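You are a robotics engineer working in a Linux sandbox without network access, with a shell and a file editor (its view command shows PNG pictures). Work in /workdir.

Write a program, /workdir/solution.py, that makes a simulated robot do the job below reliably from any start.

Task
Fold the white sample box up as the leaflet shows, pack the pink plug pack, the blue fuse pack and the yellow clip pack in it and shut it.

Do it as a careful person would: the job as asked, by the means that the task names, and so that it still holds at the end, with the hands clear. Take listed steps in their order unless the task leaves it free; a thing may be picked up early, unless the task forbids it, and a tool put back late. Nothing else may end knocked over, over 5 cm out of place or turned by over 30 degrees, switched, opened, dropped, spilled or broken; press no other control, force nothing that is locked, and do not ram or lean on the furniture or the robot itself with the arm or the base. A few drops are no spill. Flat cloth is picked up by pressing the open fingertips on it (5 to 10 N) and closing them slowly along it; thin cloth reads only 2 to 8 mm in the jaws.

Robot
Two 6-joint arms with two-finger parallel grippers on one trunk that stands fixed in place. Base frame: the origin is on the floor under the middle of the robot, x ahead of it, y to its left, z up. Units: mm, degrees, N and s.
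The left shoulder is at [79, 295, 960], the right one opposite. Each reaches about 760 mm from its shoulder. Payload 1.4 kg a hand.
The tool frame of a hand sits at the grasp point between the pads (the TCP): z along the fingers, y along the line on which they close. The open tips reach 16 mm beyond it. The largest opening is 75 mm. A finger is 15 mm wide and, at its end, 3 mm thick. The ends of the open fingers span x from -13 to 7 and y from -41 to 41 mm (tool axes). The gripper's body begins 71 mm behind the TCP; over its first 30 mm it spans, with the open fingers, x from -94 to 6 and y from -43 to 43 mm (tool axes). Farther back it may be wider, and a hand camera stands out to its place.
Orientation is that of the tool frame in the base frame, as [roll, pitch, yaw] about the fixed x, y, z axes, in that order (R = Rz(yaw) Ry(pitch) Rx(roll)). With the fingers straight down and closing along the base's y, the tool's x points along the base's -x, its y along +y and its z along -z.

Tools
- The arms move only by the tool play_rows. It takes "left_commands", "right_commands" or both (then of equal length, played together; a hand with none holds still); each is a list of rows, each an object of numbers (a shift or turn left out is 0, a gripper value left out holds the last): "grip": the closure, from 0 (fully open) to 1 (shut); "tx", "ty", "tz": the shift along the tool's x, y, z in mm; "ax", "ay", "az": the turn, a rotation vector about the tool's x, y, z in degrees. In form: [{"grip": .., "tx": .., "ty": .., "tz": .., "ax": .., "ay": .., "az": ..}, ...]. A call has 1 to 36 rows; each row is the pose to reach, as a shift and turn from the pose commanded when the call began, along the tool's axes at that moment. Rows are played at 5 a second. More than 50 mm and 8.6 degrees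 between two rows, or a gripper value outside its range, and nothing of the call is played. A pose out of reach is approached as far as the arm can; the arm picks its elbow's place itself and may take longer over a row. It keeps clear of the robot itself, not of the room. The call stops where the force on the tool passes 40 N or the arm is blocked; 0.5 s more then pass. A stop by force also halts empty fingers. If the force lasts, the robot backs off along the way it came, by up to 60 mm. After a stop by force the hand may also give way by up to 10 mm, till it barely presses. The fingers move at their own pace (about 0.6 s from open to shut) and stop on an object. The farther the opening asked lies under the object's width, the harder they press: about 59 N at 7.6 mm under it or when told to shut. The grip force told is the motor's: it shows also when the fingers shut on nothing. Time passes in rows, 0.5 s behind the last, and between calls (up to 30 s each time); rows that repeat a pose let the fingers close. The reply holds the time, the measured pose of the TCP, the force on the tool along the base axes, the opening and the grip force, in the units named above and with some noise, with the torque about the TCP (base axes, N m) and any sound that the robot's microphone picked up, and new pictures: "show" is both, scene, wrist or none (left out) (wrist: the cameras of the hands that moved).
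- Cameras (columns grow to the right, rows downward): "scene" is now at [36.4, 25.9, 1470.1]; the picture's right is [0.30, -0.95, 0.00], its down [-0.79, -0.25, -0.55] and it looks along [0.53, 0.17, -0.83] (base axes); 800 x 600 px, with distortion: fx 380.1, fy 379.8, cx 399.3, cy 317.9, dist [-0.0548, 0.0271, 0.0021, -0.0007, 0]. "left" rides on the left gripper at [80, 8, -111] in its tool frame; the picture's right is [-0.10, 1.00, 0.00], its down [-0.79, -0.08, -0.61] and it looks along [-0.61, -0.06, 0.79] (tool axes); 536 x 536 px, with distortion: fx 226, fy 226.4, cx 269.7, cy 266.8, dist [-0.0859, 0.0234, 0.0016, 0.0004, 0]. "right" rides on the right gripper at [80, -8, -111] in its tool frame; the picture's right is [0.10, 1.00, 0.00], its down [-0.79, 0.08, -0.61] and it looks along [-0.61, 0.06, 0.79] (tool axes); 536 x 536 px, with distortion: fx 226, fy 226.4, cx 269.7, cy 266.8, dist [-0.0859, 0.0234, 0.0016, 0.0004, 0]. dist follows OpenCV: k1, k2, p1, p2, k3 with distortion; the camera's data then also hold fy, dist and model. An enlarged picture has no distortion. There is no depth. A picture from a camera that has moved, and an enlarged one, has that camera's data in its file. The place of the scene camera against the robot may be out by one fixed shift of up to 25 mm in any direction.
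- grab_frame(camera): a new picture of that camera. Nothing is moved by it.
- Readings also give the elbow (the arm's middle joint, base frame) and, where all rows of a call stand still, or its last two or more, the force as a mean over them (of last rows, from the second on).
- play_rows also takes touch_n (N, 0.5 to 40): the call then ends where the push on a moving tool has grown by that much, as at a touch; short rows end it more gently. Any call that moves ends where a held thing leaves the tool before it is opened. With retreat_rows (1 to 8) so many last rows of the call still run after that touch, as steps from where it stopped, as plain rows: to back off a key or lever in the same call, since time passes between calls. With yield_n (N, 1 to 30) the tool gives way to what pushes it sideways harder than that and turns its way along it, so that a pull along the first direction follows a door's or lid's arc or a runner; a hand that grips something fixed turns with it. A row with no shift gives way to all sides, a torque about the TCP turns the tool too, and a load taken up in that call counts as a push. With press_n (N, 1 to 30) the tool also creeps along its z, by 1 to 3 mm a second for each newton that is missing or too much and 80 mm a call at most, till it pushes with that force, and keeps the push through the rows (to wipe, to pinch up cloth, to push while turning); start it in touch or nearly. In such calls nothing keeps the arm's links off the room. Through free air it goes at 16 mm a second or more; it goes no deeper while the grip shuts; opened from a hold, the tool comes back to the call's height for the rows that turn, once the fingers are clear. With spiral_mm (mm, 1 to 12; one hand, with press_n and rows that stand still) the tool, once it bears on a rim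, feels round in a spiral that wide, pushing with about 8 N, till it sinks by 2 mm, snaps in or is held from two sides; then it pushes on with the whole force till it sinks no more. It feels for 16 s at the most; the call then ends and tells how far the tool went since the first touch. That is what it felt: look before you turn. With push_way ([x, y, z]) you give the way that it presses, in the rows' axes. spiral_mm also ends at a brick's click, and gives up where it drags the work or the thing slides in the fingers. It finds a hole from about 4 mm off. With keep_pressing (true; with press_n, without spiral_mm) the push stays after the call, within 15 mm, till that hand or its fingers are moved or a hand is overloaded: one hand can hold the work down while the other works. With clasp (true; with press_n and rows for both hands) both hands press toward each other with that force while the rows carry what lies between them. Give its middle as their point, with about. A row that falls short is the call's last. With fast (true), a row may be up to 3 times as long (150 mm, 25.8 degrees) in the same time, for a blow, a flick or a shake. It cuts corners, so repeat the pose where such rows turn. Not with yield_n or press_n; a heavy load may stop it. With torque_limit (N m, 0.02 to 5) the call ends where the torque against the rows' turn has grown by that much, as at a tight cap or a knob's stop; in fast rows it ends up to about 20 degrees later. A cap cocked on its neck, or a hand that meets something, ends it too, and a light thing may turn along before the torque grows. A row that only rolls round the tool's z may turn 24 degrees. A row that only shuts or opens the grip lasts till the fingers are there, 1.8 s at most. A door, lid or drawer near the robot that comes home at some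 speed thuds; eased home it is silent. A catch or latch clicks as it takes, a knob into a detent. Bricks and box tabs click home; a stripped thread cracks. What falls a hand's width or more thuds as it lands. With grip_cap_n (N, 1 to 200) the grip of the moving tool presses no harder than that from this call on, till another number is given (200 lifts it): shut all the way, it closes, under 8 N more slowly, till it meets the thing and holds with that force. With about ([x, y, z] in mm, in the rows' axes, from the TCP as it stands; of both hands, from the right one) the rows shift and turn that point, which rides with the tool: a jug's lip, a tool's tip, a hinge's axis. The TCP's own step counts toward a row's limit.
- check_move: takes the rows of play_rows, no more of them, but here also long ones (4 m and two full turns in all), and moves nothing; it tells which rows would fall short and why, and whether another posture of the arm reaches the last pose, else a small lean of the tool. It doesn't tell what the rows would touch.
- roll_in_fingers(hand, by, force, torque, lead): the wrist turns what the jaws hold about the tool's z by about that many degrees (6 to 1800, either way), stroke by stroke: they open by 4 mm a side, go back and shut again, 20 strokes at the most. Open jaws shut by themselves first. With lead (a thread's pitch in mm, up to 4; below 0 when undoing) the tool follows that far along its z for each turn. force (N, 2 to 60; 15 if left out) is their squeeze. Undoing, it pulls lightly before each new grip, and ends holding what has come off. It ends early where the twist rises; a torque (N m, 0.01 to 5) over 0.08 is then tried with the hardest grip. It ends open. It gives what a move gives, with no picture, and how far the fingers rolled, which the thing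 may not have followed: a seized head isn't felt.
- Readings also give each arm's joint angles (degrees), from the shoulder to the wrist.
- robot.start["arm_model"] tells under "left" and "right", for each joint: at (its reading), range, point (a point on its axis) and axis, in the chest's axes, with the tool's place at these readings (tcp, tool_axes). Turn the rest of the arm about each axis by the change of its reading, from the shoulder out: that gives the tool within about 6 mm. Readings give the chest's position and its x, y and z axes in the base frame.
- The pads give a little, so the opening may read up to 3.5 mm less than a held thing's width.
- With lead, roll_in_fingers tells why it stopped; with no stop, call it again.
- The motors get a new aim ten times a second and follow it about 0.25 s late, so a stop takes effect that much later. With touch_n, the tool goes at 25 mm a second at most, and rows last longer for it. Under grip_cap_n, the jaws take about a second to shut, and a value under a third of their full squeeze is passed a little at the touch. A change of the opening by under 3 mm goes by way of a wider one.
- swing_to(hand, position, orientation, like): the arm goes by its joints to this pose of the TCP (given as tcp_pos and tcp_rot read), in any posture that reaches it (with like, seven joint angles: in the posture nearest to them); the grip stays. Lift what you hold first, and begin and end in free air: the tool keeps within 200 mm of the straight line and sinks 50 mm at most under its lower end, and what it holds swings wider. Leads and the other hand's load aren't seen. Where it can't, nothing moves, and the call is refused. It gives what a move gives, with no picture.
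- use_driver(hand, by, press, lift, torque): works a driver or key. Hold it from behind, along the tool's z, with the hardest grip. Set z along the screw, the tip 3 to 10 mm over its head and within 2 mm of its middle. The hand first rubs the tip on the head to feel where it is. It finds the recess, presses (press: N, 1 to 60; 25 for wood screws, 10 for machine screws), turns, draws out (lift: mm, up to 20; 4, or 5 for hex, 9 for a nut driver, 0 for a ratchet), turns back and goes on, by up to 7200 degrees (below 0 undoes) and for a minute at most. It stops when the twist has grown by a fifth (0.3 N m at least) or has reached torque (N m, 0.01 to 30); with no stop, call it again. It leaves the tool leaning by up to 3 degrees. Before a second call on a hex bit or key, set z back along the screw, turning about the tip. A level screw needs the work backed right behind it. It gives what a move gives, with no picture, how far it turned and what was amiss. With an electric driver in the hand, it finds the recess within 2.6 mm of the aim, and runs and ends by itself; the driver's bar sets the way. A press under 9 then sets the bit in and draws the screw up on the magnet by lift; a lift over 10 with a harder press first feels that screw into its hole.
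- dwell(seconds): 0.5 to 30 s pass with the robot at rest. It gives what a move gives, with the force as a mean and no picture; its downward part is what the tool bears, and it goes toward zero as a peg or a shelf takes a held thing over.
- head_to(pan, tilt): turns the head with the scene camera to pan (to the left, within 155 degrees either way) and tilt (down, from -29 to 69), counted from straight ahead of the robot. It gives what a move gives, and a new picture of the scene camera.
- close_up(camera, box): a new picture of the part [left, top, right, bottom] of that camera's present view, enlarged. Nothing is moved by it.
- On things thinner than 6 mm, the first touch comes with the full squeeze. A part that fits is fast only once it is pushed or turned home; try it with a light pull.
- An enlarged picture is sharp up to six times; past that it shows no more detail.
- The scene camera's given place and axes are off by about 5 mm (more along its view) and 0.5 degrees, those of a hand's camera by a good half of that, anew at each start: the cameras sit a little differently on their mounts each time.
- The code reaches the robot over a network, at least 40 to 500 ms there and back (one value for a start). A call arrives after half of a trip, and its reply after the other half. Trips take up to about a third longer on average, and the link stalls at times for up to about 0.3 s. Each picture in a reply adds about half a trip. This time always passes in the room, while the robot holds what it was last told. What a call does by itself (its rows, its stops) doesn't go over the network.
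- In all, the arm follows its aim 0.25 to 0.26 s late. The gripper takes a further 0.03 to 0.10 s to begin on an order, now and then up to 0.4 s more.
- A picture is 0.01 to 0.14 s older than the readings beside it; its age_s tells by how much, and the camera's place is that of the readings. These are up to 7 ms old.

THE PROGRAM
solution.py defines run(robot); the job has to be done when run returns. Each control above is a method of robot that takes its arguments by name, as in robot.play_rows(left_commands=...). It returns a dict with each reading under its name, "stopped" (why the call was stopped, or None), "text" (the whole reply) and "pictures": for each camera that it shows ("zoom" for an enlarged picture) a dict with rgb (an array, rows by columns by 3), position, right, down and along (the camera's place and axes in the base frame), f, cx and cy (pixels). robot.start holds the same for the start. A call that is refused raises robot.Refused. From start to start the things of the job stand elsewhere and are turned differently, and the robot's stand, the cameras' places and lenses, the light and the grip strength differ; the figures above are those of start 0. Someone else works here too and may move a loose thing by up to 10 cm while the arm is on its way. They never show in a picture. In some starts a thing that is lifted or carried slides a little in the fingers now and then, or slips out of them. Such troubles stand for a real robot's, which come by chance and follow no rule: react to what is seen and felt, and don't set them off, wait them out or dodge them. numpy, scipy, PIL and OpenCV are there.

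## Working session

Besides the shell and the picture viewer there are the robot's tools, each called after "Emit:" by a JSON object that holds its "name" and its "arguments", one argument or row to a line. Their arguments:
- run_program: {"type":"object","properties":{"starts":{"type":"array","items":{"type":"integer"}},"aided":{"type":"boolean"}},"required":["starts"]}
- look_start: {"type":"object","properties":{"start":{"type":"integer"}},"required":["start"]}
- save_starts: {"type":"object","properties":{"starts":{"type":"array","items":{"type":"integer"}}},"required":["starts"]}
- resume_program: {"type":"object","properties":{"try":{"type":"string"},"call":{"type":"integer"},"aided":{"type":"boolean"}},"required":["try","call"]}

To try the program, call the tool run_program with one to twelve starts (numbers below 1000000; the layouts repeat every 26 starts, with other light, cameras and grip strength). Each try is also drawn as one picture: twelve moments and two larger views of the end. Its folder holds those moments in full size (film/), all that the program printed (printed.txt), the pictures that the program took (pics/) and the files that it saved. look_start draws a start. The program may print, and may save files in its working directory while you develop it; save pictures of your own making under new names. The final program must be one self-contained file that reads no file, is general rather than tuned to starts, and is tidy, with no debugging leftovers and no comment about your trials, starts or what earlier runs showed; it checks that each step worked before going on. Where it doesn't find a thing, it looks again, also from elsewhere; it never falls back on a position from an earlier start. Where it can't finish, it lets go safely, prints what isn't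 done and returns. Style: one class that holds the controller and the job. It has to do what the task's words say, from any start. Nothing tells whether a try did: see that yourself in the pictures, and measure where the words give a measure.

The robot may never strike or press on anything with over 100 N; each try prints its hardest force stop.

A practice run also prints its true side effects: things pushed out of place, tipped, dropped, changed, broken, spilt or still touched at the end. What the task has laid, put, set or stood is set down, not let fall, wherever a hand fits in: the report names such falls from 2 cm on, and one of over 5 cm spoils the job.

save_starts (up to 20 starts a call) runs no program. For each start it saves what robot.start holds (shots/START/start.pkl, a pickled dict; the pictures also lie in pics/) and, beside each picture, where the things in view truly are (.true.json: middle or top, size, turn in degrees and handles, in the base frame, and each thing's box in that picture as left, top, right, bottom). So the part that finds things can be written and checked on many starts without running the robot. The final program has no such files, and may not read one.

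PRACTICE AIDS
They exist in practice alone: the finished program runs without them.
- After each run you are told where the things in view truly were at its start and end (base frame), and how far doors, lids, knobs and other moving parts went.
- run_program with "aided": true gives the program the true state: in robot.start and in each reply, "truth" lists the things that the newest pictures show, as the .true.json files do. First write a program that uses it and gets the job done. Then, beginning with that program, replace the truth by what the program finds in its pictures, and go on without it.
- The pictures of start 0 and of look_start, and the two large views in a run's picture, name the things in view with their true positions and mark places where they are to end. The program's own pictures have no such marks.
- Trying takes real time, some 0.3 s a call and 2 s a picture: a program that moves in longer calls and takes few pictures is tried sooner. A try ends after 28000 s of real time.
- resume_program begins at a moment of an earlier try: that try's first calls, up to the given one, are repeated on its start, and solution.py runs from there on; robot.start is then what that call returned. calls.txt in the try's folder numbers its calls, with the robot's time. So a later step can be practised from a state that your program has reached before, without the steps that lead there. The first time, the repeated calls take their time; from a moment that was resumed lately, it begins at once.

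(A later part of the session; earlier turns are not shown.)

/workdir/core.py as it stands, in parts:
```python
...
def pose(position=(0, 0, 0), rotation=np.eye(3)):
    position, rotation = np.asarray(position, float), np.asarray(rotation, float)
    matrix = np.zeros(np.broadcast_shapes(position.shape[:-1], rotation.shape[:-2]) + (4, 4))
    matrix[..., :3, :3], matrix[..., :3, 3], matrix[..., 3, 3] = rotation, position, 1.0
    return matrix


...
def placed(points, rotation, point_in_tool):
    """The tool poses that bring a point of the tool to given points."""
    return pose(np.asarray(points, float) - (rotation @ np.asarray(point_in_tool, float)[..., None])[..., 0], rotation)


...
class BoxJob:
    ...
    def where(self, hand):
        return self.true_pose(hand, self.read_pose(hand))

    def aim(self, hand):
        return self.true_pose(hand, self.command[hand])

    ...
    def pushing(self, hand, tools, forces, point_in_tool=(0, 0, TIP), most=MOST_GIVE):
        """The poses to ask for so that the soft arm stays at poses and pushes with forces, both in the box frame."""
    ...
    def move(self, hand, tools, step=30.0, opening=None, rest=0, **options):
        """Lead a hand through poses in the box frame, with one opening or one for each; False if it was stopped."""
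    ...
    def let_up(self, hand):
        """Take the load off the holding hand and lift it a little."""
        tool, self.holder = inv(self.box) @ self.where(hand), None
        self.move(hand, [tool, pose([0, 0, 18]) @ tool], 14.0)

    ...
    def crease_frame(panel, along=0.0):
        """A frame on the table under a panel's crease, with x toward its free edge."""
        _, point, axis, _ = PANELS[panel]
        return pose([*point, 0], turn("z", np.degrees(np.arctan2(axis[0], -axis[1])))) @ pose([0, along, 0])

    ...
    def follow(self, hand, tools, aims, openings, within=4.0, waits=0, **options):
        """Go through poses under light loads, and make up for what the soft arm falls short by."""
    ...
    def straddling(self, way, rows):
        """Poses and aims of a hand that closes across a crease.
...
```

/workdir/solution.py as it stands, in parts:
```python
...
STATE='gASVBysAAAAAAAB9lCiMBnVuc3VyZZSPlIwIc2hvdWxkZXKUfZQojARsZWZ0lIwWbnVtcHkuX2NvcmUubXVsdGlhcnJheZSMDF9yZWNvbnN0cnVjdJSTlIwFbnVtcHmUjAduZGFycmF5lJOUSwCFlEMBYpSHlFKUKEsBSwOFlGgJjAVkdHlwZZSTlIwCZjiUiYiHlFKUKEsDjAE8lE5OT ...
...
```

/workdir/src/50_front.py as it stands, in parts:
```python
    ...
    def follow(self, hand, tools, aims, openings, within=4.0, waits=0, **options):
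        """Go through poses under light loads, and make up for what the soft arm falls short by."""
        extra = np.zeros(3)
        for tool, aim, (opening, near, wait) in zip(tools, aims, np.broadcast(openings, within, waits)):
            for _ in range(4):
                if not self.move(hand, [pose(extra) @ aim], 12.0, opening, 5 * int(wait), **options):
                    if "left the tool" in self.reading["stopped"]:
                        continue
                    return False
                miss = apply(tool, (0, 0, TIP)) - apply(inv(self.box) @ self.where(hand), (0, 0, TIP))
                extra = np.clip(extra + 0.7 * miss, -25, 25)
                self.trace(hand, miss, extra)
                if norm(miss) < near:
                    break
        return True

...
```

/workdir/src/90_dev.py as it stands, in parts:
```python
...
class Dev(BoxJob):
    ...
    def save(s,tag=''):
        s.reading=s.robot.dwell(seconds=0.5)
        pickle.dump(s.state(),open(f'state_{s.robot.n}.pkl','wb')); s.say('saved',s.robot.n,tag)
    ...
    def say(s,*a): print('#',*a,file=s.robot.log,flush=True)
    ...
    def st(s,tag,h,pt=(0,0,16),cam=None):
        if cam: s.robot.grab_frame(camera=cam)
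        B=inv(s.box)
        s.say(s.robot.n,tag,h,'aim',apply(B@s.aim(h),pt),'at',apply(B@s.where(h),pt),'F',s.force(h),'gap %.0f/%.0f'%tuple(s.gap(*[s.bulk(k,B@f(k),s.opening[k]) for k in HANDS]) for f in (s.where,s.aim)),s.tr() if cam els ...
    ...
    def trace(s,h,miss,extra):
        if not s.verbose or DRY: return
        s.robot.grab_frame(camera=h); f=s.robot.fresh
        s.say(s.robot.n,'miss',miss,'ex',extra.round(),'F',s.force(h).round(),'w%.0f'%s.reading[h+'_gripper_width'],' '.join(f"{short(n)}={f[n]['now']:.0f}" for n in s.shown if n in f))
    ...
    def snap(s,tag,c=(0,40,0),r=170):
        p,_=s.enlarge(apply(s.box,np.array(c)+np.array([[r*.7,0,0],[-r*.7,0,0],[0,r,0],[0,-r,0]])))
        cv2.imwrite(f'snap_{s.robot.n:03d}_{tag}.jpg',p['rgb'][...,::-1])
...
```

```bash
cd /workdir && W=200 ./lg; ./wm 2 - 'snap*.jpg'
```

```text
/workdir/runs/053_start7
# 174 miss [-0.6 -1.4 -0. ] ex [-6. -3. -1.] F [ 1. -2. -1.] w10 front=50 rim=28 inner=16 NFE=79 FFE=94 NS=80 FS=78
# 179 miss [1.2 1.  3.7] ex [-3. -6. -1.] F [-1. -3.  7.] w25 front=92 rim=37 inner=23 NFE=99 FFE=100 NS=78 FS=78
# 181 miss [1.5 0.9 3.2] ex [-2. -5.  1.] F [ 1. -1.  7.] w25 front=92 rim=37 inner=23 NFE=99 FFE=100 NS=78 FS=78
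# 183 miss [2.1 0.6 0.9] ex [-1. -5.  2.] F [-1. -2. 14.] w25 front=92 rim=38 inner=29 NFE=99 FFE=99 NS=78 FS=78
# 185 miss [2.5 0.2 4.6] ex [ 1. -5.  5.] F [-0. -0. 14.] w25 front=92 rim=36 inner=59 NFE=97 FFE=97 NS=80 FS=80
# 187 miss [2.4 1.  6.4] ex [ 3. -4.  9.] F [ 0. -0. 12.] w25 front=91 rim=36 inner=71 NFE=95 FFE=96 NS=82 FS=82
# 189 miss [ 2.8  4.3 11.3] ex [ 5. -1. 17.] F [-0.  1.  9.] w25 front=88 rim=38 inner=93 NFE=89 FFE=89 NS=83 FS=83
# 191 miss [ 2.1  6.  11.2] ex [ 6.  3. 25.] F [-1.  1.  6.] w25 front=88 rim=36 inner=97 NFE=89 FFE=89 NS=84 FS=84
# 193 miss [2.1 5.8 9.4] ex [ 8.  7. 25.] F [-0.  1.  6.] w25 front=88 rim=35 inner=98 NFE=89 FFE=89 NS=84 FS=84
# 195 miss [ 2.4  4.4 10. ] ex [ 9. 10. 25.] F [-0.  1.  5.] w25 front=88 rim=35 inner=100 NFE=89 FFE=89 NS=84 FS=84
# 197 miss [ 2.5  3.2 11.9] ex [11. 13. 25.] F [-0.  1.  5.] w25 front=88 rim=35 inner=101 NFE=89 FFE=89 NS=84 FS=84
# 199 miss [ 2.7  2.  14. ] ex [13. 14. 25.] F [-0.  1.  5.] w25 front=88 rim=35 inner=103 NFE=89 FFE=89 NS=84 FS=84
# 201 miss [ 2.2  2.1 13.9] ex [14. 15. 25.] F [-0.  1.  4.] w25 front=88 rim=35 inner=105 NFE=89 FFE=89 NS=84 FS=84
# 203 miss [ 2.3  1.4 15.5] ex [16. 16. 25.] F [-1.  1.  4.] w25 front=89 rim=35 inner=106 NFE=89 FFE=89 NS=85 FS=85
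# 205 miss [ 1.9  1.4 16.8] ex [17. 17. 25.] F [-1.  1.  4.] w25 front=89 rim=35 inner=108 NFE=89 FFE=89 NS=85 FS=85
# 207 miss [ 2.1  1.4 17.3] ex [19. 18. 25.] F [-1.  1.  3.] w25 front=89 rim=35 inner=109 NFE=89 FFE=89 NS=85 FS=85
# 209 miss [ 0.7  0.5 12.6] ex [19. 19. 25.] F [1. 2. 4.] w22 front=89 rim=35 inner=112 NFE=90 FFE=90 NS=85 FS=85
# 211 miss [ 0.   1.  12.7] ex [19. 19. 25.] F [-0.  1.  3.] w22 front=89 rim=35 inner=112 NFE=89 FFE=89 NS=85 FS=85
# 213 miss [ 1.1  0.1 13. ] ex [20. 19. 25.] F [-2. -1.  4.] w22 front=89 rim=35 inner=112 NFE=89 FFE=89 NS=85 FS=85
# 215 miss [ 0.2  1.2 13.1] ex [20. 20. 25.] F [-3. -1.  4.] w22 front=89 rim=35 inner=112 NFE=89 FFE=89 NS=85 FS=85
216 play_rows 550.0 [([0.9, 0.0, -0.6], 0.0), ([0.8, -0.3, 3.6], 24.0)] ['stopped in row 2 (right hand): the held thing left the tool; the commanded pose is now the measured one'] stopped in row 2 (ri
# 218 miss [-0.7 -1.3  6. ] ex [20. 19. 25.] F [-2. -4.  2.] w21 front=91 rim=33 inner=119 NFE=91 FFE=91 NS=86 FS=86
# 220 miss [-3.3 -1.5  7.3] ex [17. 18. 25.] F [5. 2. 3.] w20 front=91 rim=32 inner=123 NFE=90 FFE=90 NS=86 FS=86
# 222 miss [-5.  -1.2  8.3] ex [14. 17. 25.] F [4. 3. 2.] w20 front=90 rim=32 inner=124 NFE=90 FFE=90 NS=86 FS=86
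# 224 miss [-4.1 -2.4  1.3] ex [11. 16. 25.] F [4. 2. 0.] w17 front=90 rim=36 inner=124 NFE=90 FFE=90 NS=86 FS=86
# 226 miss [-3.7 -2.2  1.8] ex [ 9. 14. 25.] F [ 2. -1. -0.] w17 front=91 rim=37 inner=124 NFE=90 FFE=90 NS=87 FS=87
# 228 miss [-3.5 -2.2  1.6] ex [ 6. 13. 25.] F [2. 1. 0.] w17 front=91 rim=38 inner=124 NFE=90 FFE=90 NS=87 FS=87
# 230 miss [-3.2 -2.1  1.5] ex [ 4. 11. 25.] F [4. 2. 0.] w16 front=91 rim=38 inner=124 NFE=90 FFE=90 NS=87 FS=87
# 232 miss [-2.7 -1.9 -3.6] ex [ 2. 10. 22.] F [ 0. -2. -2.] w10 front=91 rim=51 inner=123 NFE=90 FFE=90 NS=87 FS=87
# 234 miss [-2.7 -1.8 -3.3] ex [ 0.  9. 20.] F [ 3.  0. -1.] w10 front=91 rim=55 inner=121 NFE=90 FFE=90 NS=87 FS=87
# 236 miss [-1.6 -1.6 -2.5] ex [-1.  7. 18.] F [ 2.  1. -1.] w9 front=91 rim=56 inner=121 NFE=90 FFE=90 NS=87 FS=87
# 238 miss [-0.9 -1.4 -1.3] ex [-2.  7. 17.] F [ 2.  1. -0.] w9 front=91 rim=57 inner=120 NFE=90 FFE=90 NS=88 FS=88
# saved 239 
```

```bash
cd /workdir && cat > exp/e32.py <<'E'
def run(robot):
    j=Dev(robot,STATE); h='right'; z=np.zeros(3)
    T=inv(j.box)@j.where(h)
    j.move(h,[j.pushing(h,pose([0,0,-3])@T,[0,0,-6])],12,0,rest=5,grip_cap_n=25); j.trace(h,z,z); j.save()
    j.move(h,[],12,0,rest=20); j.trace(h,z,z)
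    j.move(h,[],12,0,rest=8,grip_cap_n=60); j.trace(h,z,z)
    j.move(h,[j.pushing(h,pose([0,0,-3])@T,[0,0,-20])],12,0,rest=15); j.trace(h,z,z)
    j.move(h,[j.pushing(h,pose([0,0,-3])@T,[0,0,-4])],12,0,rest=5,grip_cap_n=15); j.trace(h,z,z); j.save()
    L=inv(j.box)@j.where('left'); j.say(L[:3,:3].round(2).tolist())
    P=placed((30,-57,48),L[:3,:3],(0,0,16))
    j.let_up('left'); j.move('left',[pose([0,40,20])@P]); j.follow('left',[pose([0,0,8])@P],[pose([0,0,8])@P],[0],1.5)
    A=inv(j.box)@j.aim('left')
    for f in (3,10,17,24):
        j.move('left',[j.pushing('left',pose([0,0,-8])@A,[0,0,-f])],12,rest=5); j.st('press','left'); j.trace(h,z,z)
    j.save(); j.snap('b',(0,-50,20),100)
E
./b e32 053 239 .
```

```text
# saved 241 
# saved 246 
# [[-1.0, -0.02, 0.1], [-0.05, 0.95, -0.32], [-0.08, -0.32, -0.94]]
# 250 press left aim [ 22.4 -49.9  33.1] at [ 22.4 -49.9  33.1] F [-0.4  0.5  0.9] gap -39/-39 
# 251 press left aim [  2.7 -32.4   0.4] at [  2.7 -32.4   0.4] F [-0.4  0.5  0.9] gap -51/-51 
# 252 press left aim [-19.3 -13.8 -29.1] at [-19.3 -13.8 -29.1] F [-0.4  0.5  0.9] gap -45/-45 
# 253 press left aim [-21.4 -12.1 -31.7] at [-21.4 -12.1 -31.7] F [-0.4  0.5  0.9] gap -44/-44 
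# saved 254 
dry ok 0s
```

```bash
cd /workdir && sed -i 's/P=placed((30,-57,48),L\[:3,:3\],(0,0,16))/P=tool((20,-56,49),0,0,48)/; s/(3,10,17,24)/(3,10,16,22)/' exp/e32.py && ./b e32 053 239 press
```

```text
# 250 press left aim [ 14.  -49.3  31.6] at [ 14.  -49.3  31.6] F [-0.4  0.5  0.9] gap 3/3 
# 251 press left aim [ -2.6 -32.   -7.1] at [ -2.6 -32.   -7.1] F [-0.4  0.5  0.9] gap 13/13 
# 252 press left aim [-19.7 -15.5 -37.7] at [-19.7 -15.5 -37.7] F [-0.4  0.5  0.9] gap 35/35 
# 253 press left aim [-21.  -14.3 -39.7] at [-21.  -14.3 -39.7] F [-0.4  0.5  0.9] gap 37/37 
dry ok 0s
```

Emit:
{"name": "resume_program", "arguments": {
  "try": "runs/053_start7",
  "call": 239,
  "aided": true
}}

```text
start 7: the program ran to its end; ended at 610 s after 32 calls; force stops 0; side effects: sample box front is still touched; sample box inner is still touched; picture: runs/054_start7/film.png
truly, at the start (base frame, mm): white sample box middle [458.0, 43.0, 751.0], turned -5.0 degrees; pink plug pack middle [357.0, -225.0, 759.0], turned -95.0 degrees; white sample box inside top [458.0, 44.0, 753.0], turned -5.0 degrees; blue fuse pack middle [452.0, -289.0, 759.0], turned 8.0 degrees; yellow clip pack middle [484.0, -187.0, 759.0], turned -68.0 degrees; blue trial plug middle [405.0, -365.0, 794.0], turned -90.0 degrees; white sample box left side middle [365.0, 50.0, 751.0], turned to -0.0 degrees (shut 90.0, open 0.0); white sample box left front ear middle [358.0, -35.0, 751.0], turned to -0.0 degrees (shut 90.0, open 0.0); red trial plug middle [405.0, -430.0, 794.0], turned -90.0 degrees; white sample box left back ear middle [372.0, 133.0, 751.0], turned to 0.0 degrees (shut 90.0, open 0.0); white sample box inner wall middle [447.0, -90.0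, 751.0], turned to 0.0 degrees (shut 90.0, open 0.0); white twin adaptor middle [507.0, -400.0, 786.0], turned -90.0 degrees; white sample box front wall middle [451.0, -40.0, 751.0], turned to -0.0 degrees (shut 90.0, open 0.0); white sample box wall top middle [449.0, -65.0, 751.0], turned to -0.0 degrees (shut 90.0, open 0.0); white sample box back wall middle [465.0, 126.0, 751.0], turned to -0.0 degrees (shut 90.0, open 0.0); white sample box left lid wing middle [389.0, 213.0, 751.0], turned to 0.0 degrees (shut 90.0, open 0.0)
truly, at the end (base frame, mm): white sample box middle [414.0, 67.0, 751.0], turned -5.0 degrees; pink plug pack middle [357.0, -225.0, 759.0], turned -95.0 degrees; white sample box inside top [414.0, 69.0, 753.0], turned -5.0 degrees; blue fuse pack middle [452.0, -289.0, 759.0], turned 8.0 degrees; yellow clip pack middle [484.0, -187.0, 759.0], turned -68.0 degrees; white sample box wall top middle [408.0, 9.0, 796.0], turned to 59.9 degrees (shut 90.0, open 0.0); white sample box inner wall middle [409.0, 12.0, 777.0], turned to 119.5 degrees (shut 90.0, open 0.0); white sample box front wall middle [408.0, 6.0, 773.0], turned to 90.6 degrees (shut 90.0, open 0.0); white sample box left front ear middle [363.0, 13.0, 774.0], turned to 90.0 degrees (shut 90.0, open 0.0); white sample box left back ear middle [372.0, 130.0, 774.0], turned to 89.2 degrees (shut 90.0, open 0.0); white sample box right back ear middle [468.0, 123.0, 774.0], turned to 83.3 degrees (shut 90.0, open 0.0); white sample box back wall middle [422.0, 150.0, 751.0], turned to 0.0 degrees (shut 90.0, open 0.0); white sample box right side middle [486.0, 60.0, 773.0], turned to 87.7 degrees (shut 90.0, open 0.0); white sample box left side middle [342.0, 74.0, 773.0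], turned to 87.7 degrees (shut 90.0, open 0.0); white sample box lid middle [429.0, 228.0, 751.0], turned to -0.0 degrees (shut 90.0, open 0.0); white sample box right lid wing middle [512.0, 222.0, 752.0], turned to 0.0 degrees (shut 90.0, open 0.0)
truly, parts that move: white sample box left side turns from 90 (shut) to 0 (open) degrees: -0 at the start, -0 to 87.7 on the way, 87.7 at the end; white sample box left front ear turns from 90 (shut) to 0 (open) degrees: -0 at the start, -0 to 99 on the way, 90 at the end; white sample box left back ear turns from 90 (shut) to 0 (open) degrees: 0 at the start, 0 to 89.3 on the way, 89.2 at the end; white sample box inner wall turns from 90 (shut) to 0 (open) degrees: 0 at the start, 0 to 124.2 on the way, 119.5 at the end; white sample box front wall turns from 90 (shut) to 0 (open) degrees: -0 at the start, -0.1 to 92.2 on the way, 90.6 at the end; white sample box wall top turns from 90 (shut) to 0 (open) degrees: -0 at the start, -0 to 59.9 on the way, 59.9 at the end; white sample box back wall turns from 90 (shut) to 0 (open) degrees: -0 at the start, -0 to 2.2 on the way, 0 at the end; white sample box left lid wing turns from 90 (shut) to 0 (open) degrees: 0 at the start, 0 to 0 on the way, 0 at the end
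```

```bash
cd /workdir && W=200 ./lg; ./wm 2 - 'snap*.jpg'
```

```text
/workdir/runs/054_start7
# 241 miss [0. 0. 0.] ex [0. 0. 0.] F [2. 1. 8.] w9 front=91 rim=59 inner=120 NFE=90 FFE=90 NS=88 FS=88
# saved 242 
# 244 miss [0. 0. 0.] ex [0. 0. 0.] F [1. 1. 8.] w9 front=91 rim=59 inner=120 NFE=90 FFE=90 NS=88 FS=88
# 246 miss [0. 0. 0.] ex [0. 0. 0.] F [-0. -0.  7.] w8 front=91 rim=59 inner=120 NFE=90 FFE=90 NS=88 FS=88
# 248 miss [0. 0. 0.] ex [0. 0. 0.] F [ 1.  1. 22.] w8 front=91 rim=59 inner=120 NFE=90 FFE=90 NS=88 FS=88
# 250 miss [0. 0. 0.] ex [0. 0. 0.] F [-2. -2.  5.] w9 front=91 rim=60 inner=120 NFE=90 FFE=90 NS=88 FS=88
# saved 251 
# [[-0.95, 0.07, 0.3], [-0.09, 0.86, -0.5], [-0.29, -0.5, -0.81]]
253 play_rows 594.0 [([-2.1, 0.1, 0.2], 0.0), ([-1.9, -0.3, 3.2], 8.6)] ['left hand out of reach, approached as far as the arm can: row 2 (row 2: the arm would meet the other arm; short by 9.0 mm and 
254 play_rows 594.9 [([-1.5, 0.3, 0.6], 0.0), ([-1.8, -1.9, 4.2], 8.6)] ['left hand out of reach, approached as far as the arm can: row 1 (row 1: the arm would meet the other arm; short by 11.0 mm and
# 255 miss [-32.5 -44.2 -62.2] ex [-23. -25. -25.] F [-2.  0.  1.] w0 front=91 rim=60 inner=120 NFE=90 FFE=90 NS=88 FS=88
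256 play_rows 596.0 [([-1.2, 0.2, 0.0], 0.0), ([-1.2, -1.3, 3.4], 8.6)] ['left hand out of reach, approached as far as the arm can: row 1 (row 1: the arm would meet the other arm; short by 10.0 mm and
# 257 miss [-32.6 -44.1 -62.3] ex [-25. -25. -25.] F [-1.  0.  0.] w0 front=91 rim=60 inner=120 NFE=90 FFE=90 NS=88 FS=88
258 play_rows 597.1 [([-0.7, 0.8, 0.0], 0.0), ([-1.0, -1.5, 4.3], 8.6)] ['left hand out of reach, approached as far as the arm can: row 1 (row 1: the arm would meet the other arm; short by 11.0 mm and
# 259 miss [-32.7 -44.1 -62.3] ex [-25. -25. -25.] F [-1.  1.  0.] w0 front=91 rim=60 inner=120 NFE=90 FFE=90 NS=88 FS=88
260 play_rows 598.2 [([-1.4, 0.3, 0.4], 0.0), ([-2.0, -2.0, 5.2], 8.6)] ['left hand out of reach, approached as far as the arm can: row 1 (row 1: the arm would meet the other arm; short by 11.0 mm and
# 261 miss [-32.7 -44.1 -62.3] ex [-25. -25. -25.] F [-1.  0.  0.] w0 front=91 rim=60 inner=120 NFE=90 FFE=90 NS=88 FS=88
# 262 press left aim [42.8 -5.8 91.2] at [44.4 -7.9 94.2] F [-0.1 -0.   0.5] gap 14/12 
# 263 miss [0. 0. 0.] ex [0. 0. 0.] F [-1. -2.  5.] w9 front=91 rim=60 inner=120 NFE=90 FFE=90 NS=88 FS=88
# 264 press left aim [15.3  9.6 47.3] at [16.9  7.6 49.4] F [-0.4  0.1  0.5] gap 41/37 
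# 265 miss [0. 0. 0.] ex [0. 0. 0.] F [-1. -1.  5.] w9 front=91 rim=60 inner=120 NFE=90 FFE=90 NS=88 FS=88
# 266 press left aim [-2.4 18.9 25.2] at [ 0.2 16.7 27.3] F [-0.7  0.1  0.4] gap 53/52 
# 267 miss [0. 0. 0.] ex [0. 0. 0.] F [-1. -2.  5.] w9 front=91 rim=60 inner=120 NFE=90 FFE=90 NS=88 FS=88
# 268 press left aim [-2.4 18.9 25.2] at [ 0.2 16.7 27.2] F [-0.4 -0.   0.4] gap 52/52 
# 269 miss [0. 0. 0.] ex [0. 0. 0.] F [-1. -1.  5.] w9 front=91 rim=60 inner=120 NFE=90 FFE=90 NS=88 FS=88
# saved 270 
```

```bash
cd /workdir
cat > exp/e33.py <<'E'
def outer(x,z,r,w,*rest): return (x-w*np.cos(np.radians(r)),z-w*np.sin(np.radians(r)),r,w,*rest)
def run(robot):
    j=Dev(robot,STATE); h='right'; way=(h,j.crease_frame('front'),1,16); z=np.zeros(3)
    def go(rows,**k):
        rows=np.array(rows,float); tools,aims=j.straddling(way,rows[:,:6]); j.follow(h,tools,aims,rows[:,3],rows[:,6],rows[:,7],**k)
    j.shown=j.shown[:3]
    go([(102,25,5,0,0,0,9,0),(102,5,5,0,0,0,3,0),(93,5,5,0,2,0,5,0),(86.5,15,5,0,6,0,6,0),(76.5,21,5,0,6,0,6,0),(66.5,23,5,0,5,0,6,0),(54,24,3,0,5,0,6,0),(40.5,27,0,0,7.5,2.5,5,0),(30.3,22.4,0,0,6,6,4,0),(24,15.8,0,0,3.5,7.5,3,3),(45,32,0,0,0,0,20,0),(62,60,-8,0,0,0,20,0)])
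    j.save()
    go([(33,63,-10,44,0,0,9,0),(26,26,-10,44,0,0,4,0),(46,23,-10,0,0,0,9,1),(32,42,-2,0,1.5,-4,6,0),(20,53,6,0,3,-3,6,0),(11,59,8,0,3.5,-2,5,0),(10,48,5,44,0,0,20,1)],grip_cap_n=30)
    j.save()
E
./b e33 052 166 .
```

```text
# saved 201 
# saved 214 
dry ok 0s
```

Emit:
{"name": "resume_program", "arguments": {
  "try": "runs/052_start7",
  "call": 166,
  "aided": true
}}

```text
start 7: the program ran to its end; ended at 507 s after 76 calls; force stops 0; side effects: sample box is still touched; picture: runs/055_start7/film.png
truly, at the start (base frame, mm): white sample box middle [458.0, 43.0, 751.0], turned -5.0 degrees; pink plug pack middle [357.0, -225.0, 759.0], turned -95.0 degrees; white sample box inside top [458.0, 44.0, 753.0], turned -5.0 degrees; blue fuse pack middle [452.0, -289.0, 759.0], turned 8.0 degrees; yellow clip pack middle [484.0, -187.0, 759.0], turned -68.0 degrees; blue trial plug middle [405.0, -365.0, 794.0], turned -90.0 degrees; white sample box left side middle [365.0, 50.0, 751.0], turned to -0.0 degrees (shut 90.0, open 0.0); white sample box left front ear middle [358.0, -35.0, 751.0], turned to -0.0 degrees (shut 90.0, open 0.0); red trial plug middle [405.0, -430.0, 794.0], turned -90.0 degrees; white sample box left back ear middle [372.0, 133.0, 751.0], turned to 0.0 degrees (shut 90.0, open 0.0); white sample box inner wall middle [447.0, -90.0, 751.0], turned to 0.0 degrees (shut 90.0, open 0.0); white twin adaptor middle [507.0, -400.0, 786.0], turned -90.0 degrees; white sample box front wall middle [451.0, -40.0, 751.0], turned to -0.0 degrees (shut 90.0, open 0.0); white sample box wall top middle [449.0, -65.0, 751.0], turned to -0.0 degrees (shut 90.0, open 0.0); white sample box back wall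 middle [465.0, 126.0, 751.0], turned to -0.0 degrees (shut 90.0, open 0.0); white sample box left lid wing middle [389.0, 213.0, 751.0], turned to 0.0 degrees (shut 90.0, open 0.0)
truly, at the end (base frame, mm): white sample box middle [416.0, 67.0, 751.0], turned -5.0 degrees; pink plug pack middle [357.0, -225.0, 759.0], turned -95.0 degrees; white sample box inside top [416.0, 69.0, 753.0], turned -5.0 degrees; blue fuse pack middle [452.0, -289.0, 759.0], turned 8.0 degrees; yellow clip pack middle [484.0, -187.0, 759.0], turned -68.0 degrees; white sample box inner wall middle [408.0, -30.0, 801.0], turned to 19.5 degrees (shut 90.0, open 0.0); white sample box wall top middle [407.0, -32.0, 776.0], turned to 48.5 degrees (shut 90.0, open 0.0); white sample box front wall middle [409.0, -13.0, 762.0], turned to 29.8 degrees (shut 90.0, open 0.0); white sample box right back ear middle [473.0, 123.0, 777.0], turned to 83.4 degrees (shut 90.0, open 0.0); white sample box back wall middle [423.0, 150.0, 751.0], turned to 0.1 degrees (shut 90.0, open 0.0); white sample box left front ear middle [361.0, 8.0, 778.0], turned to 77.8 degrees (shut 90.0, open 0.0); white sample box right front ear middle [460.0, 6.0, 778.0], turned to 93.5 degrees (shut 90.0, open 0.0); white sample box left back ear middle [369.0, 130.0, 777.0], turned to 89.3 degrees (shut 90.0, open 0.0); white sample box right side middle [492.0, 60.0, 773.0], turned to 78.5 degrees (shut 90.0, open 0.0); white sample box left side middle [340.0, 74.0, 773.0], turned to 77.9 degrees (shut 90.0, open 0.0); white sample box lid middle [430.0, 227.0, 752.0], turned to -0.1 degrees (shut 90.0, open 0.0)
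truly, parts that move: white sample box left side turns from 90 (shut) to 0 (open) degrees: -0 at the start, -0 to 81.5 on the way, 77.9 at the end; white sample box left front ear turns from 90 (shut) to 0 (open) degrees: -0 at the start, -0 to 84.4 on the way, 77.8 at the end; white sample box left back ear turns from 90 (shut) to 0 (open) degrees: 0 at the start, 0 to 89.3 on the way, 89.3 at the end; white sample box inner wall turns from 90 (shut) to 0 (open) degrees: 0 at the start, -1.6 to 62.2 on the way, 19.5 at the end; white sample box front wall turns from 90 (shut) to 0 (open) degrees: -0 at the start, -0.3 to 71.3 on the way, 29.8 at the end; white sample box wall top turns from 90 (shut) to 0 (open) degrees: -0 at the start, -0 to 63 on the way, 48.5 at the end; white sample box back wall turns from 90 (shut) to 0 (open) degrees: -0 at the start, -0 to 0.1 on the way, 0.1 at the end; white sample box left lid wing turns from 90 (shut) to 0 (open) degrees: 0 at the start, 0 to 0 on the way, 0 at the end
```

```bash
cd /workdir && W=200 ./lg
```

```text
/workdir/runs/055_start7
# 168 miss [-3.6 -1.3 -0.1] ex [-3. -1. -0.] F [-1. -1.  0.] w0 front=0 rim=13 inner=7
# 170 miss [-2.  -1.5 -1.3] ex [-4. -2. -1.] F [-1. -2.  1.] w0 front=0 rim=13 inner=7
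# 172 miss [-2.3 -0.3 -2.7] ex [-6. -2. -3.] F [ 2. -1. -0.] w0 front=-0 rim=14 inner=8
# 174 miss [-2.5 -0.6 -2.5] ex [-7. -3. -5.] F [-2. -7.  1.] w0 front=-0 rim=23 inner=14
# 176 miss [-2.1  2.9 -4. ] ex [-9. -1. -7.] F [-0. -7.  4.] w0 front=-0 rim=31 inner=19
# 178 miss [ -2.1   0.1 -10.3] ex [-10.  -1. -15.] F [-3. -8.  6.] w0 front=-0 rim=44 inner=27
# 180 miss [ -2.5  -2.4 -10.4] ex [-12.  -2. -22.] F [ 1. -6. 12.] w0 front=-0 rim=45 inner=28
# 182 miss [-2.4  8.1 -4.4] ex [-14.   3. -25.] F [ 3. -6. 10.] w0 front=-0 rim=33 inner=23
# 184 miss [-2.3 15.2  2.3] ex [-15.  14. -23.] F [  1. -12.   8.] w0 front=-0 rim=26 inner=18
# 186 miss [-1.9 27.3  4.8] ex [-17.  25. -20.] F [ -1. -13.   8.] w0 front=-0 rim=25 inner=17
# 188 miss [ -2.3   4.9 -10.5] ex [-18.  25. -25.] F [-3. -9. 14.] w0 front=2 rim=63 inner=62
# 190 miss [  2.6 -62.9   8.9] ex [-16. -19. -19.] F [0. 1. 2.] w0 front=1 rim=48 inner=29
# 192 miss [  5.6 -21.6   8.8] ex [-12. -25. -13.] F [2. 1. 0.] w0 front=1 rim=48 inner=29
# 194 miss [  6.2 -25.3   4.2] ex [ -8. -25. -10.] F [ 0.  0. -1.] w0 front=1 rim=48 inner=29
# 196 miss [  0.6 -28.5  -0.9] ex [ -8. -25. -10.] F [-1.  0. -0.] w0 front=1 rim=48 inner=29
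# 198 miss [  0.5 -28.5  -0.8] ex [ -7. -25. -11.] F [-1. -1. -1.] w0 front=1 rim=48 inner=29
# 200 miss [ -0.6 -27.8  -1.1] ex [ -8. -25. -12.] F [-0. -0.  0.] w0 front=1 rim=48 inner=29
# 202 miss [  7.5 -11.3  16.8] ex [ -2. -25.   0.] F [-2. -1.  0.] w0 front=1 rim=48 inner=29
# 204 miss [ 5.7 -9.8 10. ] ex [  2. -25.   7.] F [-1. -0. -0.] w0 front=1 rim=48 inner=29
# 206 miss [ 1.5 -9.2  4.4] ex [  3. -25.  10.] F [-1. -0. -1.] w0 front=1 rim=48 inner=29
# 208 miss [ 0.8 -9.2  1.7] ex [  3. -25.  11.] F [ 1.  0. -1.] w0 front=1 rim=48 inner=29
# 210 miss [ 5.7 11.8  6.2] ex [  7. -17.  16.] F [-1. -0.  0.] w0 front=1 rim=48 inner=29
# 212 miss [0.5 4.5 2.1] ex [  7. -14.  17.] F [-1. -1.  0.] w0 front=1 rim=48 inner=29
# 214 miss [-0.4  1.7  1. ] ex [  7. -12.  18.] F [-1. -1.  0.] w0 front=1 rim=48 inner=29
# 216 miss [-10.2   8.7 -15.2] ex [ 0. -6.  7.] F [-0.  0. -0.] w0 front=1 rim=48 inner=29
# 218 miss [ -6.    3.2 -10. ] ex [-4. -4.  0.] F [-1. -0.  1.] w0 front=1 rim=48 inner=29
# 220 miss [0.5 1.8 2.1] ex [-4. -3.  2.] F [ 2.  1. -1.] w0 front=1 rim=46 inner=27
# saved 221 
# 223 miss [-3.1 -1.6 -1.1] ex [-2. -1. -1.] F [-3. -2.  1.] w44 front=1 rim=46 inner=27
# 225 miss [-3.5 -0.2 -0.8] ex [-5. -1. -1.] F [1. 0. 1.] w44 front=1 rim=46 inner=27
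# 227 miss [-1.2  4.   2.3] ex [-5.  2.  0.] F [ 0. -0. -0.] w2 front=1 rim=52 inner=28
# 229 miss [-0.5  3.7 -6. ] ex [-6.  4. -4.] F [-3. -5. -2.] w2 front=37 rim=37 inner=15
# 231 miss [-0.5  3.1 -5.8] ex [-6.  6. -8.] F [-2. -5. -0.] w2 front=37 rim=38 inner=15
# 233 miss [-0.4  3.7 -3.6] ex [ -6.   9. -10.] F [-2. -7. -0.] w2 front=34 rim=42 inner=15
# 235 miss [-0.5  2.2 -3.4] ex [ -7.  10. -13.] F [-3. -8.  1.] w2 front=52 rim=37 inner=10
# 237 miss [-0.4 -3.3 -3.7] ex [ -7.   8. -15.] F [ 2. -4.  3.] w3 front=71 rim=30 inner=-2
# 239 miss [ 2.8 -9.2 20.9] ex [-5.  2. -1.] F [ 1.  1. -0.] w44 front=30 rim=48 inner=20
# 241 miss [ 1.1 -3.   7.4] ex [-4. -0.  4.] F [-0.  0. -0.] w44 front=30 rim=48 inner=20
# saved 242 
```

```bash
cd /workdir && sed -i 's/extra = np.clip(extra + 0.7 \* miss, -25, 25)/extra = np.clip(extra + np.clip(0.6 * miss, -5, 5), -16, 16)/' src/50_front.py && cat > exp/e34.py <<'E'
def outer(x,z,r,w,*rest): return (x-w*np.cos(np.radians(r)),z-w*np.sin(np.radians(r)),r,w,*rest)
def run(robot):
    j=Dev(robot,STATE); h='right'; way=(h,j.crease_frame('front'),1,16); z=np.zeros(3)
    def go(rows,**k):
        rows=np.array(rows,float); tools,aims=j.straddling(way,rows[:,:6]); j.follow(h,tools,aims,rows[:,3],rows[:,6],rows[:,7],**k)
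    j.shown=j.shown[:4]+['near side']
    go([outer(*r) for r in [(70,50,0,75,0,0,20,0),(54,9,-45,75,0,0,5,0),(30,10,-45,75,0,0,5,0),(22,21.7,-45,75,2,-2,5,0),(14,28,-45,75,5,-2,4,0),(6.7,31,-45,75,6,-1,4,0),(3,31.5,-45,75,6,0,3,0),
      (3,31.5,-42,36,6,0,3,1),(3,31.5,-28,31,4,5,3,3),(3,31,-12,27,3,6,3,5),(3,27,0,24,2,6,3,3),(2.5,25,0,17,1,5,3,1),(2,25,0,8,1,5,3,2)]],grip_cap_n=25)
    j.save()
    j.move(h,[],12,0,rest=20); j.trace(h,z,z)
    j.move(h,[],12,0,rest=20,grip_cap_n=60); j.trace(h,z,z); j.save()
E
./b e34 055 242 .
```

```text
# saved 281 
# saved 284 
dry ok 0s
```

Emit:
{"name": "resume_program", "arguments": {
  "try": "runs/055_start7",
  "call": 242,
  "aided": true
}}

```text
start 7: the program ran to its end; ended at 609 s after 68 calls; force stops 0; side effects: sample box is still touched; sample box front is still touched; sample box roll is still touched; sample box inner is still touched; picture: runs/056_start7/film.png
truly, at the start (base frame, mm): white sample box middle [458.0, 43.0, 751.0], turned -5.0 degrees; pink plug pack middle [357.0, -225.0, 759.0], turned -95.0 degrees; white sample box inside top [458.0, 44.0, 753.0], turned -5.0 degrees; blue fuse pack middle [452.0, -289.0, 759.0], turned 8.0 degrees; yellow clip pack middle [484.0, -187.0, 759.0], turned -68.0 degrees; blue trial plug middle [405.0, -365.0, 794.0], turned -90.0 degrees; white sample box left side middle [365.0, 50.0, 751.0], turned to -0.0 degrees (shut 90.0, open 0.0); white sample box left front ear middle [358.0, -35.0, 751.0], turned to -0.0 degrees (shut 90.0, open 0.0); red trial plug middle [405.0, -430.0, 794.0], turned -90.0 degrees; white sample box left back ear middle [372.0, 133.0, 751.0], turned to 0.0 degrees (shut 90.0, open 0.0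); white sample box inner wall middle [447.0, -90.0, 751.0], turned to 0.0 degrees (shut 90.0, open 0.0); white twin adaptor middle [507.0, -400.0, 786.0], turned -90.0 degrees; white sample box front wall middle [451.0, -40.0, 751.0], turned to -0.0 degrees (shut 90.0, open 0.0); white sample box wall top middle [449.0, -65.0, 751.0], turned to -0.0 degrees (shut 90.0, open 0.0); white sample box back wall middle [465.0, 126.0, 751.0], turned to -0.0 degrees (shut 90.0, open 0.0); white sample box left lid wing middle [389.0, 213.0, 751.0], turned to 0.0 degrees (shut 90.0, open 0.0)
truly, at the end (base frame, mm): white sample box middle [416.0, 66.0, 751.0], turned -5.0 degrees; pink plug pack middle [357.0, -225.0, 759.0], turned -95.0 degrees; white sample box inside top [416.0, 68.0, 753.0], turned -5.0 degrees; blue fuse pack middle [452.0, -289.0, 759.0], turned 8.0 degrees; yellow clip pack middle [484.0, -187.0, 759.0], turned -68.0 degrees; white sample box inner wall middle [411.0, 14.0, 793.0], turned to 119.2 degrees (shut 90.0, open 0.0); white sample box wall top middle [409.0, -5.0, 797.0], turned to 4.2 degrees (shut 90.0, open 0.0); white sample box front wall middle [409.0, 0.0, 773.0], turned to 76.8 degrees (shut 90.0, open 0.0); white sample box right front ear middle [454.0, 6.0, 772.0], turned to 93.6 degrees (shut 90.0, open 0.0); white sample box left front ear middle [365.0, 12.0, 773.0], turned to 88.6 degrees (shut 90.0, open 0.0); white sample box right back ear middle [468.0, 123.0, 772.0], turned to 83.3 degrees (shut 90.0, open 0.0); white sample box back wall middle [424.0, 149.0, 751.0], turned to 0.2 degrees (shut 90.0, open 0.0); white sample box left back ear middle [374.0, 129.0, 773.0], turned to 89.2 degrees (shut 90.0, open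 0.0); white sample box right side middle [486.0, 60.0, 773.0], turned to 91.0 degrees (shut 90.0, open 0.0); white sample box left side middle [344.0, 73.0, 773.0], turned to 89.1 degrees (shut 90.0, open 0.0); white sample box lid middle [431.0, 227.0, 752.0], turned to -0.2 degrees (shut 90.0, open 0.0)
truly, parts that move: white sample box left side turns from 90 (shut) to 0 (open) degrees: -0 at the start, -0 to 89.1 on the way, 89.1 at the end; white sample box left front ear turns from 90 (shut) to 0 (open) degrees: -0 at the start, -0 to 99 on the way, 88.6 at the end; white sample box left back ear turns from 90 (shut) to 0 (open) degrees: 0 at the start, 0 to 89.3 on the way, 89.2 at the end; white sample box inner wall turns from 90 (shut) to 0 (open) degrees: 0 at the start, -1.6 to 119.2 on the way, 119.2 at the end; white sample box front wall turns from 90 (shut) to 0 (open) degrees: -0 at the start, -0.3 to 81.1 on the way, 76.8 at the end; white sample box wall top turns from 90 (shut) to 0 (open) degrees: -0 at the start, -0 to 63 on the way, 4.2 at the end; white sample box back wall turns from 90 (shut) to 0 (open) degrees: -0 at the start, -0 to 0.2 on the way, 0.2 at the end; white sample box left lid wing turns from 90 (shut) to 0 (open) degrees: 0 at the start, 0 to 0 on the way, 0 at the end
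```

```bash
cd /workdir && W=200 ./lg
```

```text
/workdir/runs/056_start7
# 244 miss [-4.3 -1.5  4.9] ex [-3. -1.  3.] F [ 1.  1. -0.] w75 front=30 rim=48 inner=20 NS=78
# 246 miss [-4.4 -3.8 -5.2] ex [-5. -3. -0.] F [ 1. -1.  1.] w75 front=30 rim=48 inner=20 NS=78
# 248 miss [ 0.3  0.8 -1.1] ex [-5. -3. -1.] F [ 1. -0. -0.] w75 front=30 rim=48 inner=20 NS=78
# 250 miss [ 1.4  1.9 -0.5] ex [-4. -2. -1.] F [-2.  0. -1.] w75 front=30 rim=48 inner=20 NS=78
# 252 miss [-0.8 -3.8 -1.5] ex [-5. -4. -2.] F [-0. -1. -2.] w75 front=50 rim=48 inner=20 NS=78
# 254 miss [-0.4 -5.4 -1.5] ex [-5. -7. -3.] F [-1. -2. -3.] w75 front=72 rim=48 inner=20 NS=76
# 256 miss [-0.8 -5.3 -1.9] ex [ -5. -10.  -4.] F [ 1. -2. -4.] w75 front=72 rim=48 inner=20 NS=76
# 258 miss [-0.7 -3.2 -3.7] ex [ -6. -12.  -6.] F [ 1. -1. -2.] w75 front=71 rim=48 inner=20 NS=76
# 260 miss [-0.6 -2.4 -4.1] ex [ -6. -14.  -9.] F [ 2. -1. -4.] w75 front=70 rim=48 inner=20 NS=76
# 262 miss [ 0.3  1.  -1.6] ex [ -6. -13. -10.] F [ 0. -3. -0.] w75 front=76 rim=48 inner=20 NS=76
# 264 miss [ 0.4  2.  -0.6] ex [ -6. -12. -10.] F [-1. -4. -0.] w75 front=81 rim=47 inner=19 NS=76
# 266 miss [0.5 6.5 6.1] ex [-6. -8. -7.] F [-2. -6.  1.] w48 front=54 rim=54 inner=47 NS=77
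# 268 miss [0.3 6.7 6.4] ex [-5. -4. -3.] F [-2. -7. -0.] w47 front=53 rim=52 inner=51 NS=78
# 270 miss [0.3 6.3 6.5] ex [-5. -0.  1.] F [-1. -8. -0.] w46 front=53 rim=50 inner=55 NS=78
# 272 miss [0.2 6.  6.3] ex [-5.  4.  5.] F [-1. -8. -1.] w46 front=53 rim=49 inner=56 NS=78
# 274 miss [1.1 1.  5.2] ex [-4.  4.  8.] F [ 1. -4.  2.] w45 front=64 rim=43 inner=65 NS=80
# 276 miss [1.  1.5 5.5] ex [-4.  5. 11.] F [ 1. -4.  1.] w43 front=65 rim=28 inner=81 NS=81
# 278 miss [1.1 2.  5.4] ex [-3.  6. 15.] F [ 1. -3.  0.] w42 front=65 rim=16 inner=94 NS=82
# 280 miss [1.2 2.3 5.5] ex [-2.  8. 16.] F [ 1. -3.  0.] w41 front=66 rim=9 inner=102 NS=82
# 282 miss [ 1.4 -2.6  3.7] ex [-2.  6. 16.] F [ 1. -2.  0.] w39 front=77 rim=4 inner=110 NS=87
# 284 miss [ 1.6 -2.   3.7] ex [-1.  5. 16.] F [ 1. -2. -0.] w39 front=77 rim=3 inner=111 NS=87
# 286 miss [ 1.4 -1.6  3.8] ex [ 0.  4. 16.] F [ 2. -1. -0.] w39 front=76 rim=2 inner=113 NS=87
# 288 miss [ 1.4 -1.2  4. ] ex [ 1.  3. 16.] F [ 1. -1.  0.] w39 front=76 rim=2 inner=114 NS=87
# 290 miss [ 1.2 -1.8  0.2] ex [ 2.  2. 16.] F [-0. -2.  1.] w39 front=80 rim=7 inner=116 NS=87
# 292 miss [ 0.  -3.  -1.7] ex [ 2.  0. 15.] F [1. 1. 2.] w39 front=80 rim=7 inner=116 NS=87
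# 294 miss [-0.1 -2.7 -1.5] ex [ 2. -1. 14.] F [1. 0. 2.] w39 front=80 rim=7 inner=116 NS=88
# 296 miss [-0.7 -2.4 -1.6] ex [ 1. -3. 13.] F [2. 1. 2.] w39 front=80 rim=7 inner=116 NS=88
# 298 miss [-1.1 -5.5 -1.6] ex [ 1. -6. 12.] F [1. 2. 2.] w39 front=79 rim=7 inner=115 NS=88
# 300 miss [-0.9 -4.8 -1.8] ex [ 0. -9. 11.] F [1. 2. 2.] w39 front=78 rim=7 inner=115 NS=88
# 302 miss [-1.  -4.4 -1.7] ex [ -0. -11.  10.] F [1. 3. 2.] w39 front=78 rim=7 inner=115 NS=88
# 304 miss [-1.3 -4.1 -1.3] ex [ -1. -14.   9.] F [1. 2. 3.] w39 front=78 rim=7 inner=116 NS=88
# saved 305 
# 307 miss [0. 0. 0.] ex [0. 0. 0.] F [1. 2. 2.] w39 front=77 rim=8 inner=116 NS=89
# 309 miss [0. 0. 0.] ex [0. 0. 0.] F [1. 2. 2.] w38 front=77 rim=4 inner=119 NS=89
# saved 310 
```

```bash
cd /workdir && cat > exp/e34.py <<'E'
def outer(x,z,r,w,*rest): return (x-w*np.cos(np.radians(r)),z-w*np.sin(np.radians(r)),r,w,*rest)
def run(robot):
    j=Dev(robot,STATE); h='right'; way=(h,j.crease_frame('front'),1,16); z=np.zeros(3)
    def go(rows,**k):
        rows=np.array(rows,float); tools,aims=j.straddling(way,rows[:,:6]); j.follow(h,tools,aims,rows[:,3],rows[:,6],rows[:,7],**k)
    j.shown=j.shown[:4]+['near side']
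    go([outer(*r) for r in [(60,95,-20,30,0,0,20,0),(85,50,-48,20,0,0,20,0),(56,21,-50,20,0,0,4,0),(40,29,-50,20,2,0,5,0),(25,34,-50,20,3,-1,4,0),(14,36,-50,22,4,-1,4,0),(5,35,-48,30,5,0,3,0),
      (3.5,33,-40,34,5,1,3,0),(3.5,31.5,-28,31,4,5,3,3),(3.5,31,-12,27,3,6,3,5),(3.5,27,0,24,2,6,3,3),(2.5,25,0,17,1,5,3,1),(2,25,0,8,1,5,3,2)]],grip_cap_n=25)
    j.save()
    j.move(h,[],12,0,rest=20); j.trace(h,z,z)
    j.move(h,[],12,0,rest=20,grip_cap_n=60); j.trace(h,z,z); j.save()
E
./b e34 055 242 .
```

```text
# saved 271 
# saved 274 
dry ok 0s
```

Emit:
{"name": "resume_program", "arguments": {
  "try": "runs/055_start7",
  "call": 242,
  "aided": true
}}

```text
start 7: the program ran to its end; ended at 601 s after 67 calls; force stops 0; side effects: sample box is still touched; sample box front is still touched; sample box inner is still touched; picture: runs/057_start7/film.png
truly, at the start (base frame, mm): white sample box middle [458.0, 43.0, 751.0], turned -5.0 degrees; pink plug pack middle [357.0, -225.0, 759.0], turned -95.0 degrees; white sample box inside top [458.0, 44.0, 753.0], turned -5.0 degrees; blue fuse pack middle [452.0, -289.0, 759.0], turned 8.0 degrees; yellow clip pack middle [484.0, -187.0, 759.0], turned -68.0 degrees; blue trial plug middle [405.0, -365.0, 794.0], turned -90.0 degrees; white sample box left side middle [365.0, 50.0, 751.0], turned to -0.0 degrees (shut 90.0, open 0.0); white sample box left front ear middle [358.0, -35.0, 751.0], turned to -0.0 degrees (shut 90.0, open 0.0); red trial plug middle [405.0, -430.0, 794.0], turned -90.0 degrees; white sample box left back ear middle [372.0, 133.0, 751.0], turned to 0.0 degrees (shut 90.0, open 0.0); white sample box inner wall middle [447.0, -90.0, 751.0], turned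 to 0.0 degrees (shut 90.0, open 0.0); white twin adaptor middle [507.0, -400.0, 786.0], turned -90.0 degrees; white sample box front wall middle [451.0, -40.0, 751.0], turned to -0.0 degrees (shut 90.0, open 0.0); white sample box wall top middle [449.0, -65.0, 751.0], turned to -0.0 degrees (shut 90.0, open 0.0); white sample box back wall middle [465.0, 126.0, 751.0], turned to -0.0 degrees (shut 90.0, open 0.0); white sample box left lid wing middle [389.0, 213.0, 751.0], turned to 0.0 degrees (shut 90.0, open 0.0)
truly, at the end (base frame, mm): white sample box middle [418.0, 62.0, 753.0], turned -4.0 degrees; pink plug pack middle [357.0, -225.0, 759.0], turned -95.0 degrees; white sample box inside top [418.0, 63.0, 754.0], turned -4.0 degrees; yellow clip pack middle [484.0, -187.0, 759.0], turned -68.0 degrees; white sample box inner wall middle [414.0, 7.0, 778.0], turned to 105.9 degrees (shut 90.0, open 0.0); white sample box wall top middle [413.0, 5.0, 798.0], turned to 74.4 degrees (shut 90.0, open 0.0); white sample box front wall middle [413.0, 1.0, 776.0], turned to 89.8 degrees (shut 90.0, open 0.0); white sample box right front ear middle [458.0, 1.0, 776.0], turned to 89.6 degrees (shut 90.0, open 0.0); white sample box left front ear middle [368.0, 7.0, 776.0], turned to 89.6 degrees (shut 90.0, open 0.0); white sample box right back ear middle [470.0, 119.0, 774.0], turned to 83.3 degrees (shut 90.0, open 0.0); white sample box back wall middle [424.0, 145.0, 752.0], turned to 1.1 degrees (shut 90.0, open 0.0); white sample box left back ear middle [375.0, 124.0, 774.0], turned to 89.2 degrees (shut 90.0, open 0.0); white sample box right side middle [490.0, 57.0, 774.0], turned to 88.4 degrees (shut 90.0, open 0.0); white sample box left side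 middle [346.0, 68.0, 775.0], turned to 88.4 degrees (shut 90.0, open 0.0); white sample box lid middle [430.0, 223.0, 752.0], turned to 0.1 degrees (shut 90.0, open 0.0); white sample box right lid wing middle [513.0, 219.0, 752.0], turned to 0.0 degrees (shut 90.0, open 0.0)
truly, parts that move: white sample box left side turns from 90 (shut) to 0 (open) degrees: -0 at the start, -0 to 89.9 on the way, 88.4 at the end; white sample box left front ear turns from 90 (shut) to 0 (open) degrees: -0 at the start, -0 to 107.3 on the way, 89.6 at the end; white sample box left back ear turns from 90 (shut) to 0 (open) degrees: 0 at the start, 0 to 89.3 on the way, 89.2 at the end; white sample box inner wall turns from 90 (shut) to 0 (open) degrees: 0 at the start, 0 to 108.9 on the way, 105.9 at the end; white sample box front wall turns from 90 (shut) to 0 (open) degrees: -0 at the start, -0 to 92.2 on the way, 89.8 at the end; white sample box wall top turns from 90 (shut) to 0 (open) degrees: -0 at the start, -0 to 96.3 on the way, 74.4 at the end; white sample box back wall turns from 90 (shut) to 0 (open) degrees: -0 at the start, -0 to 1.5 on the way, 1.1 at the end; white sample box left lid wing turns from 90 (shut) to 0 (open) degrees: 0 at the start, 0 to 0 on the way, 0 at the end
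```

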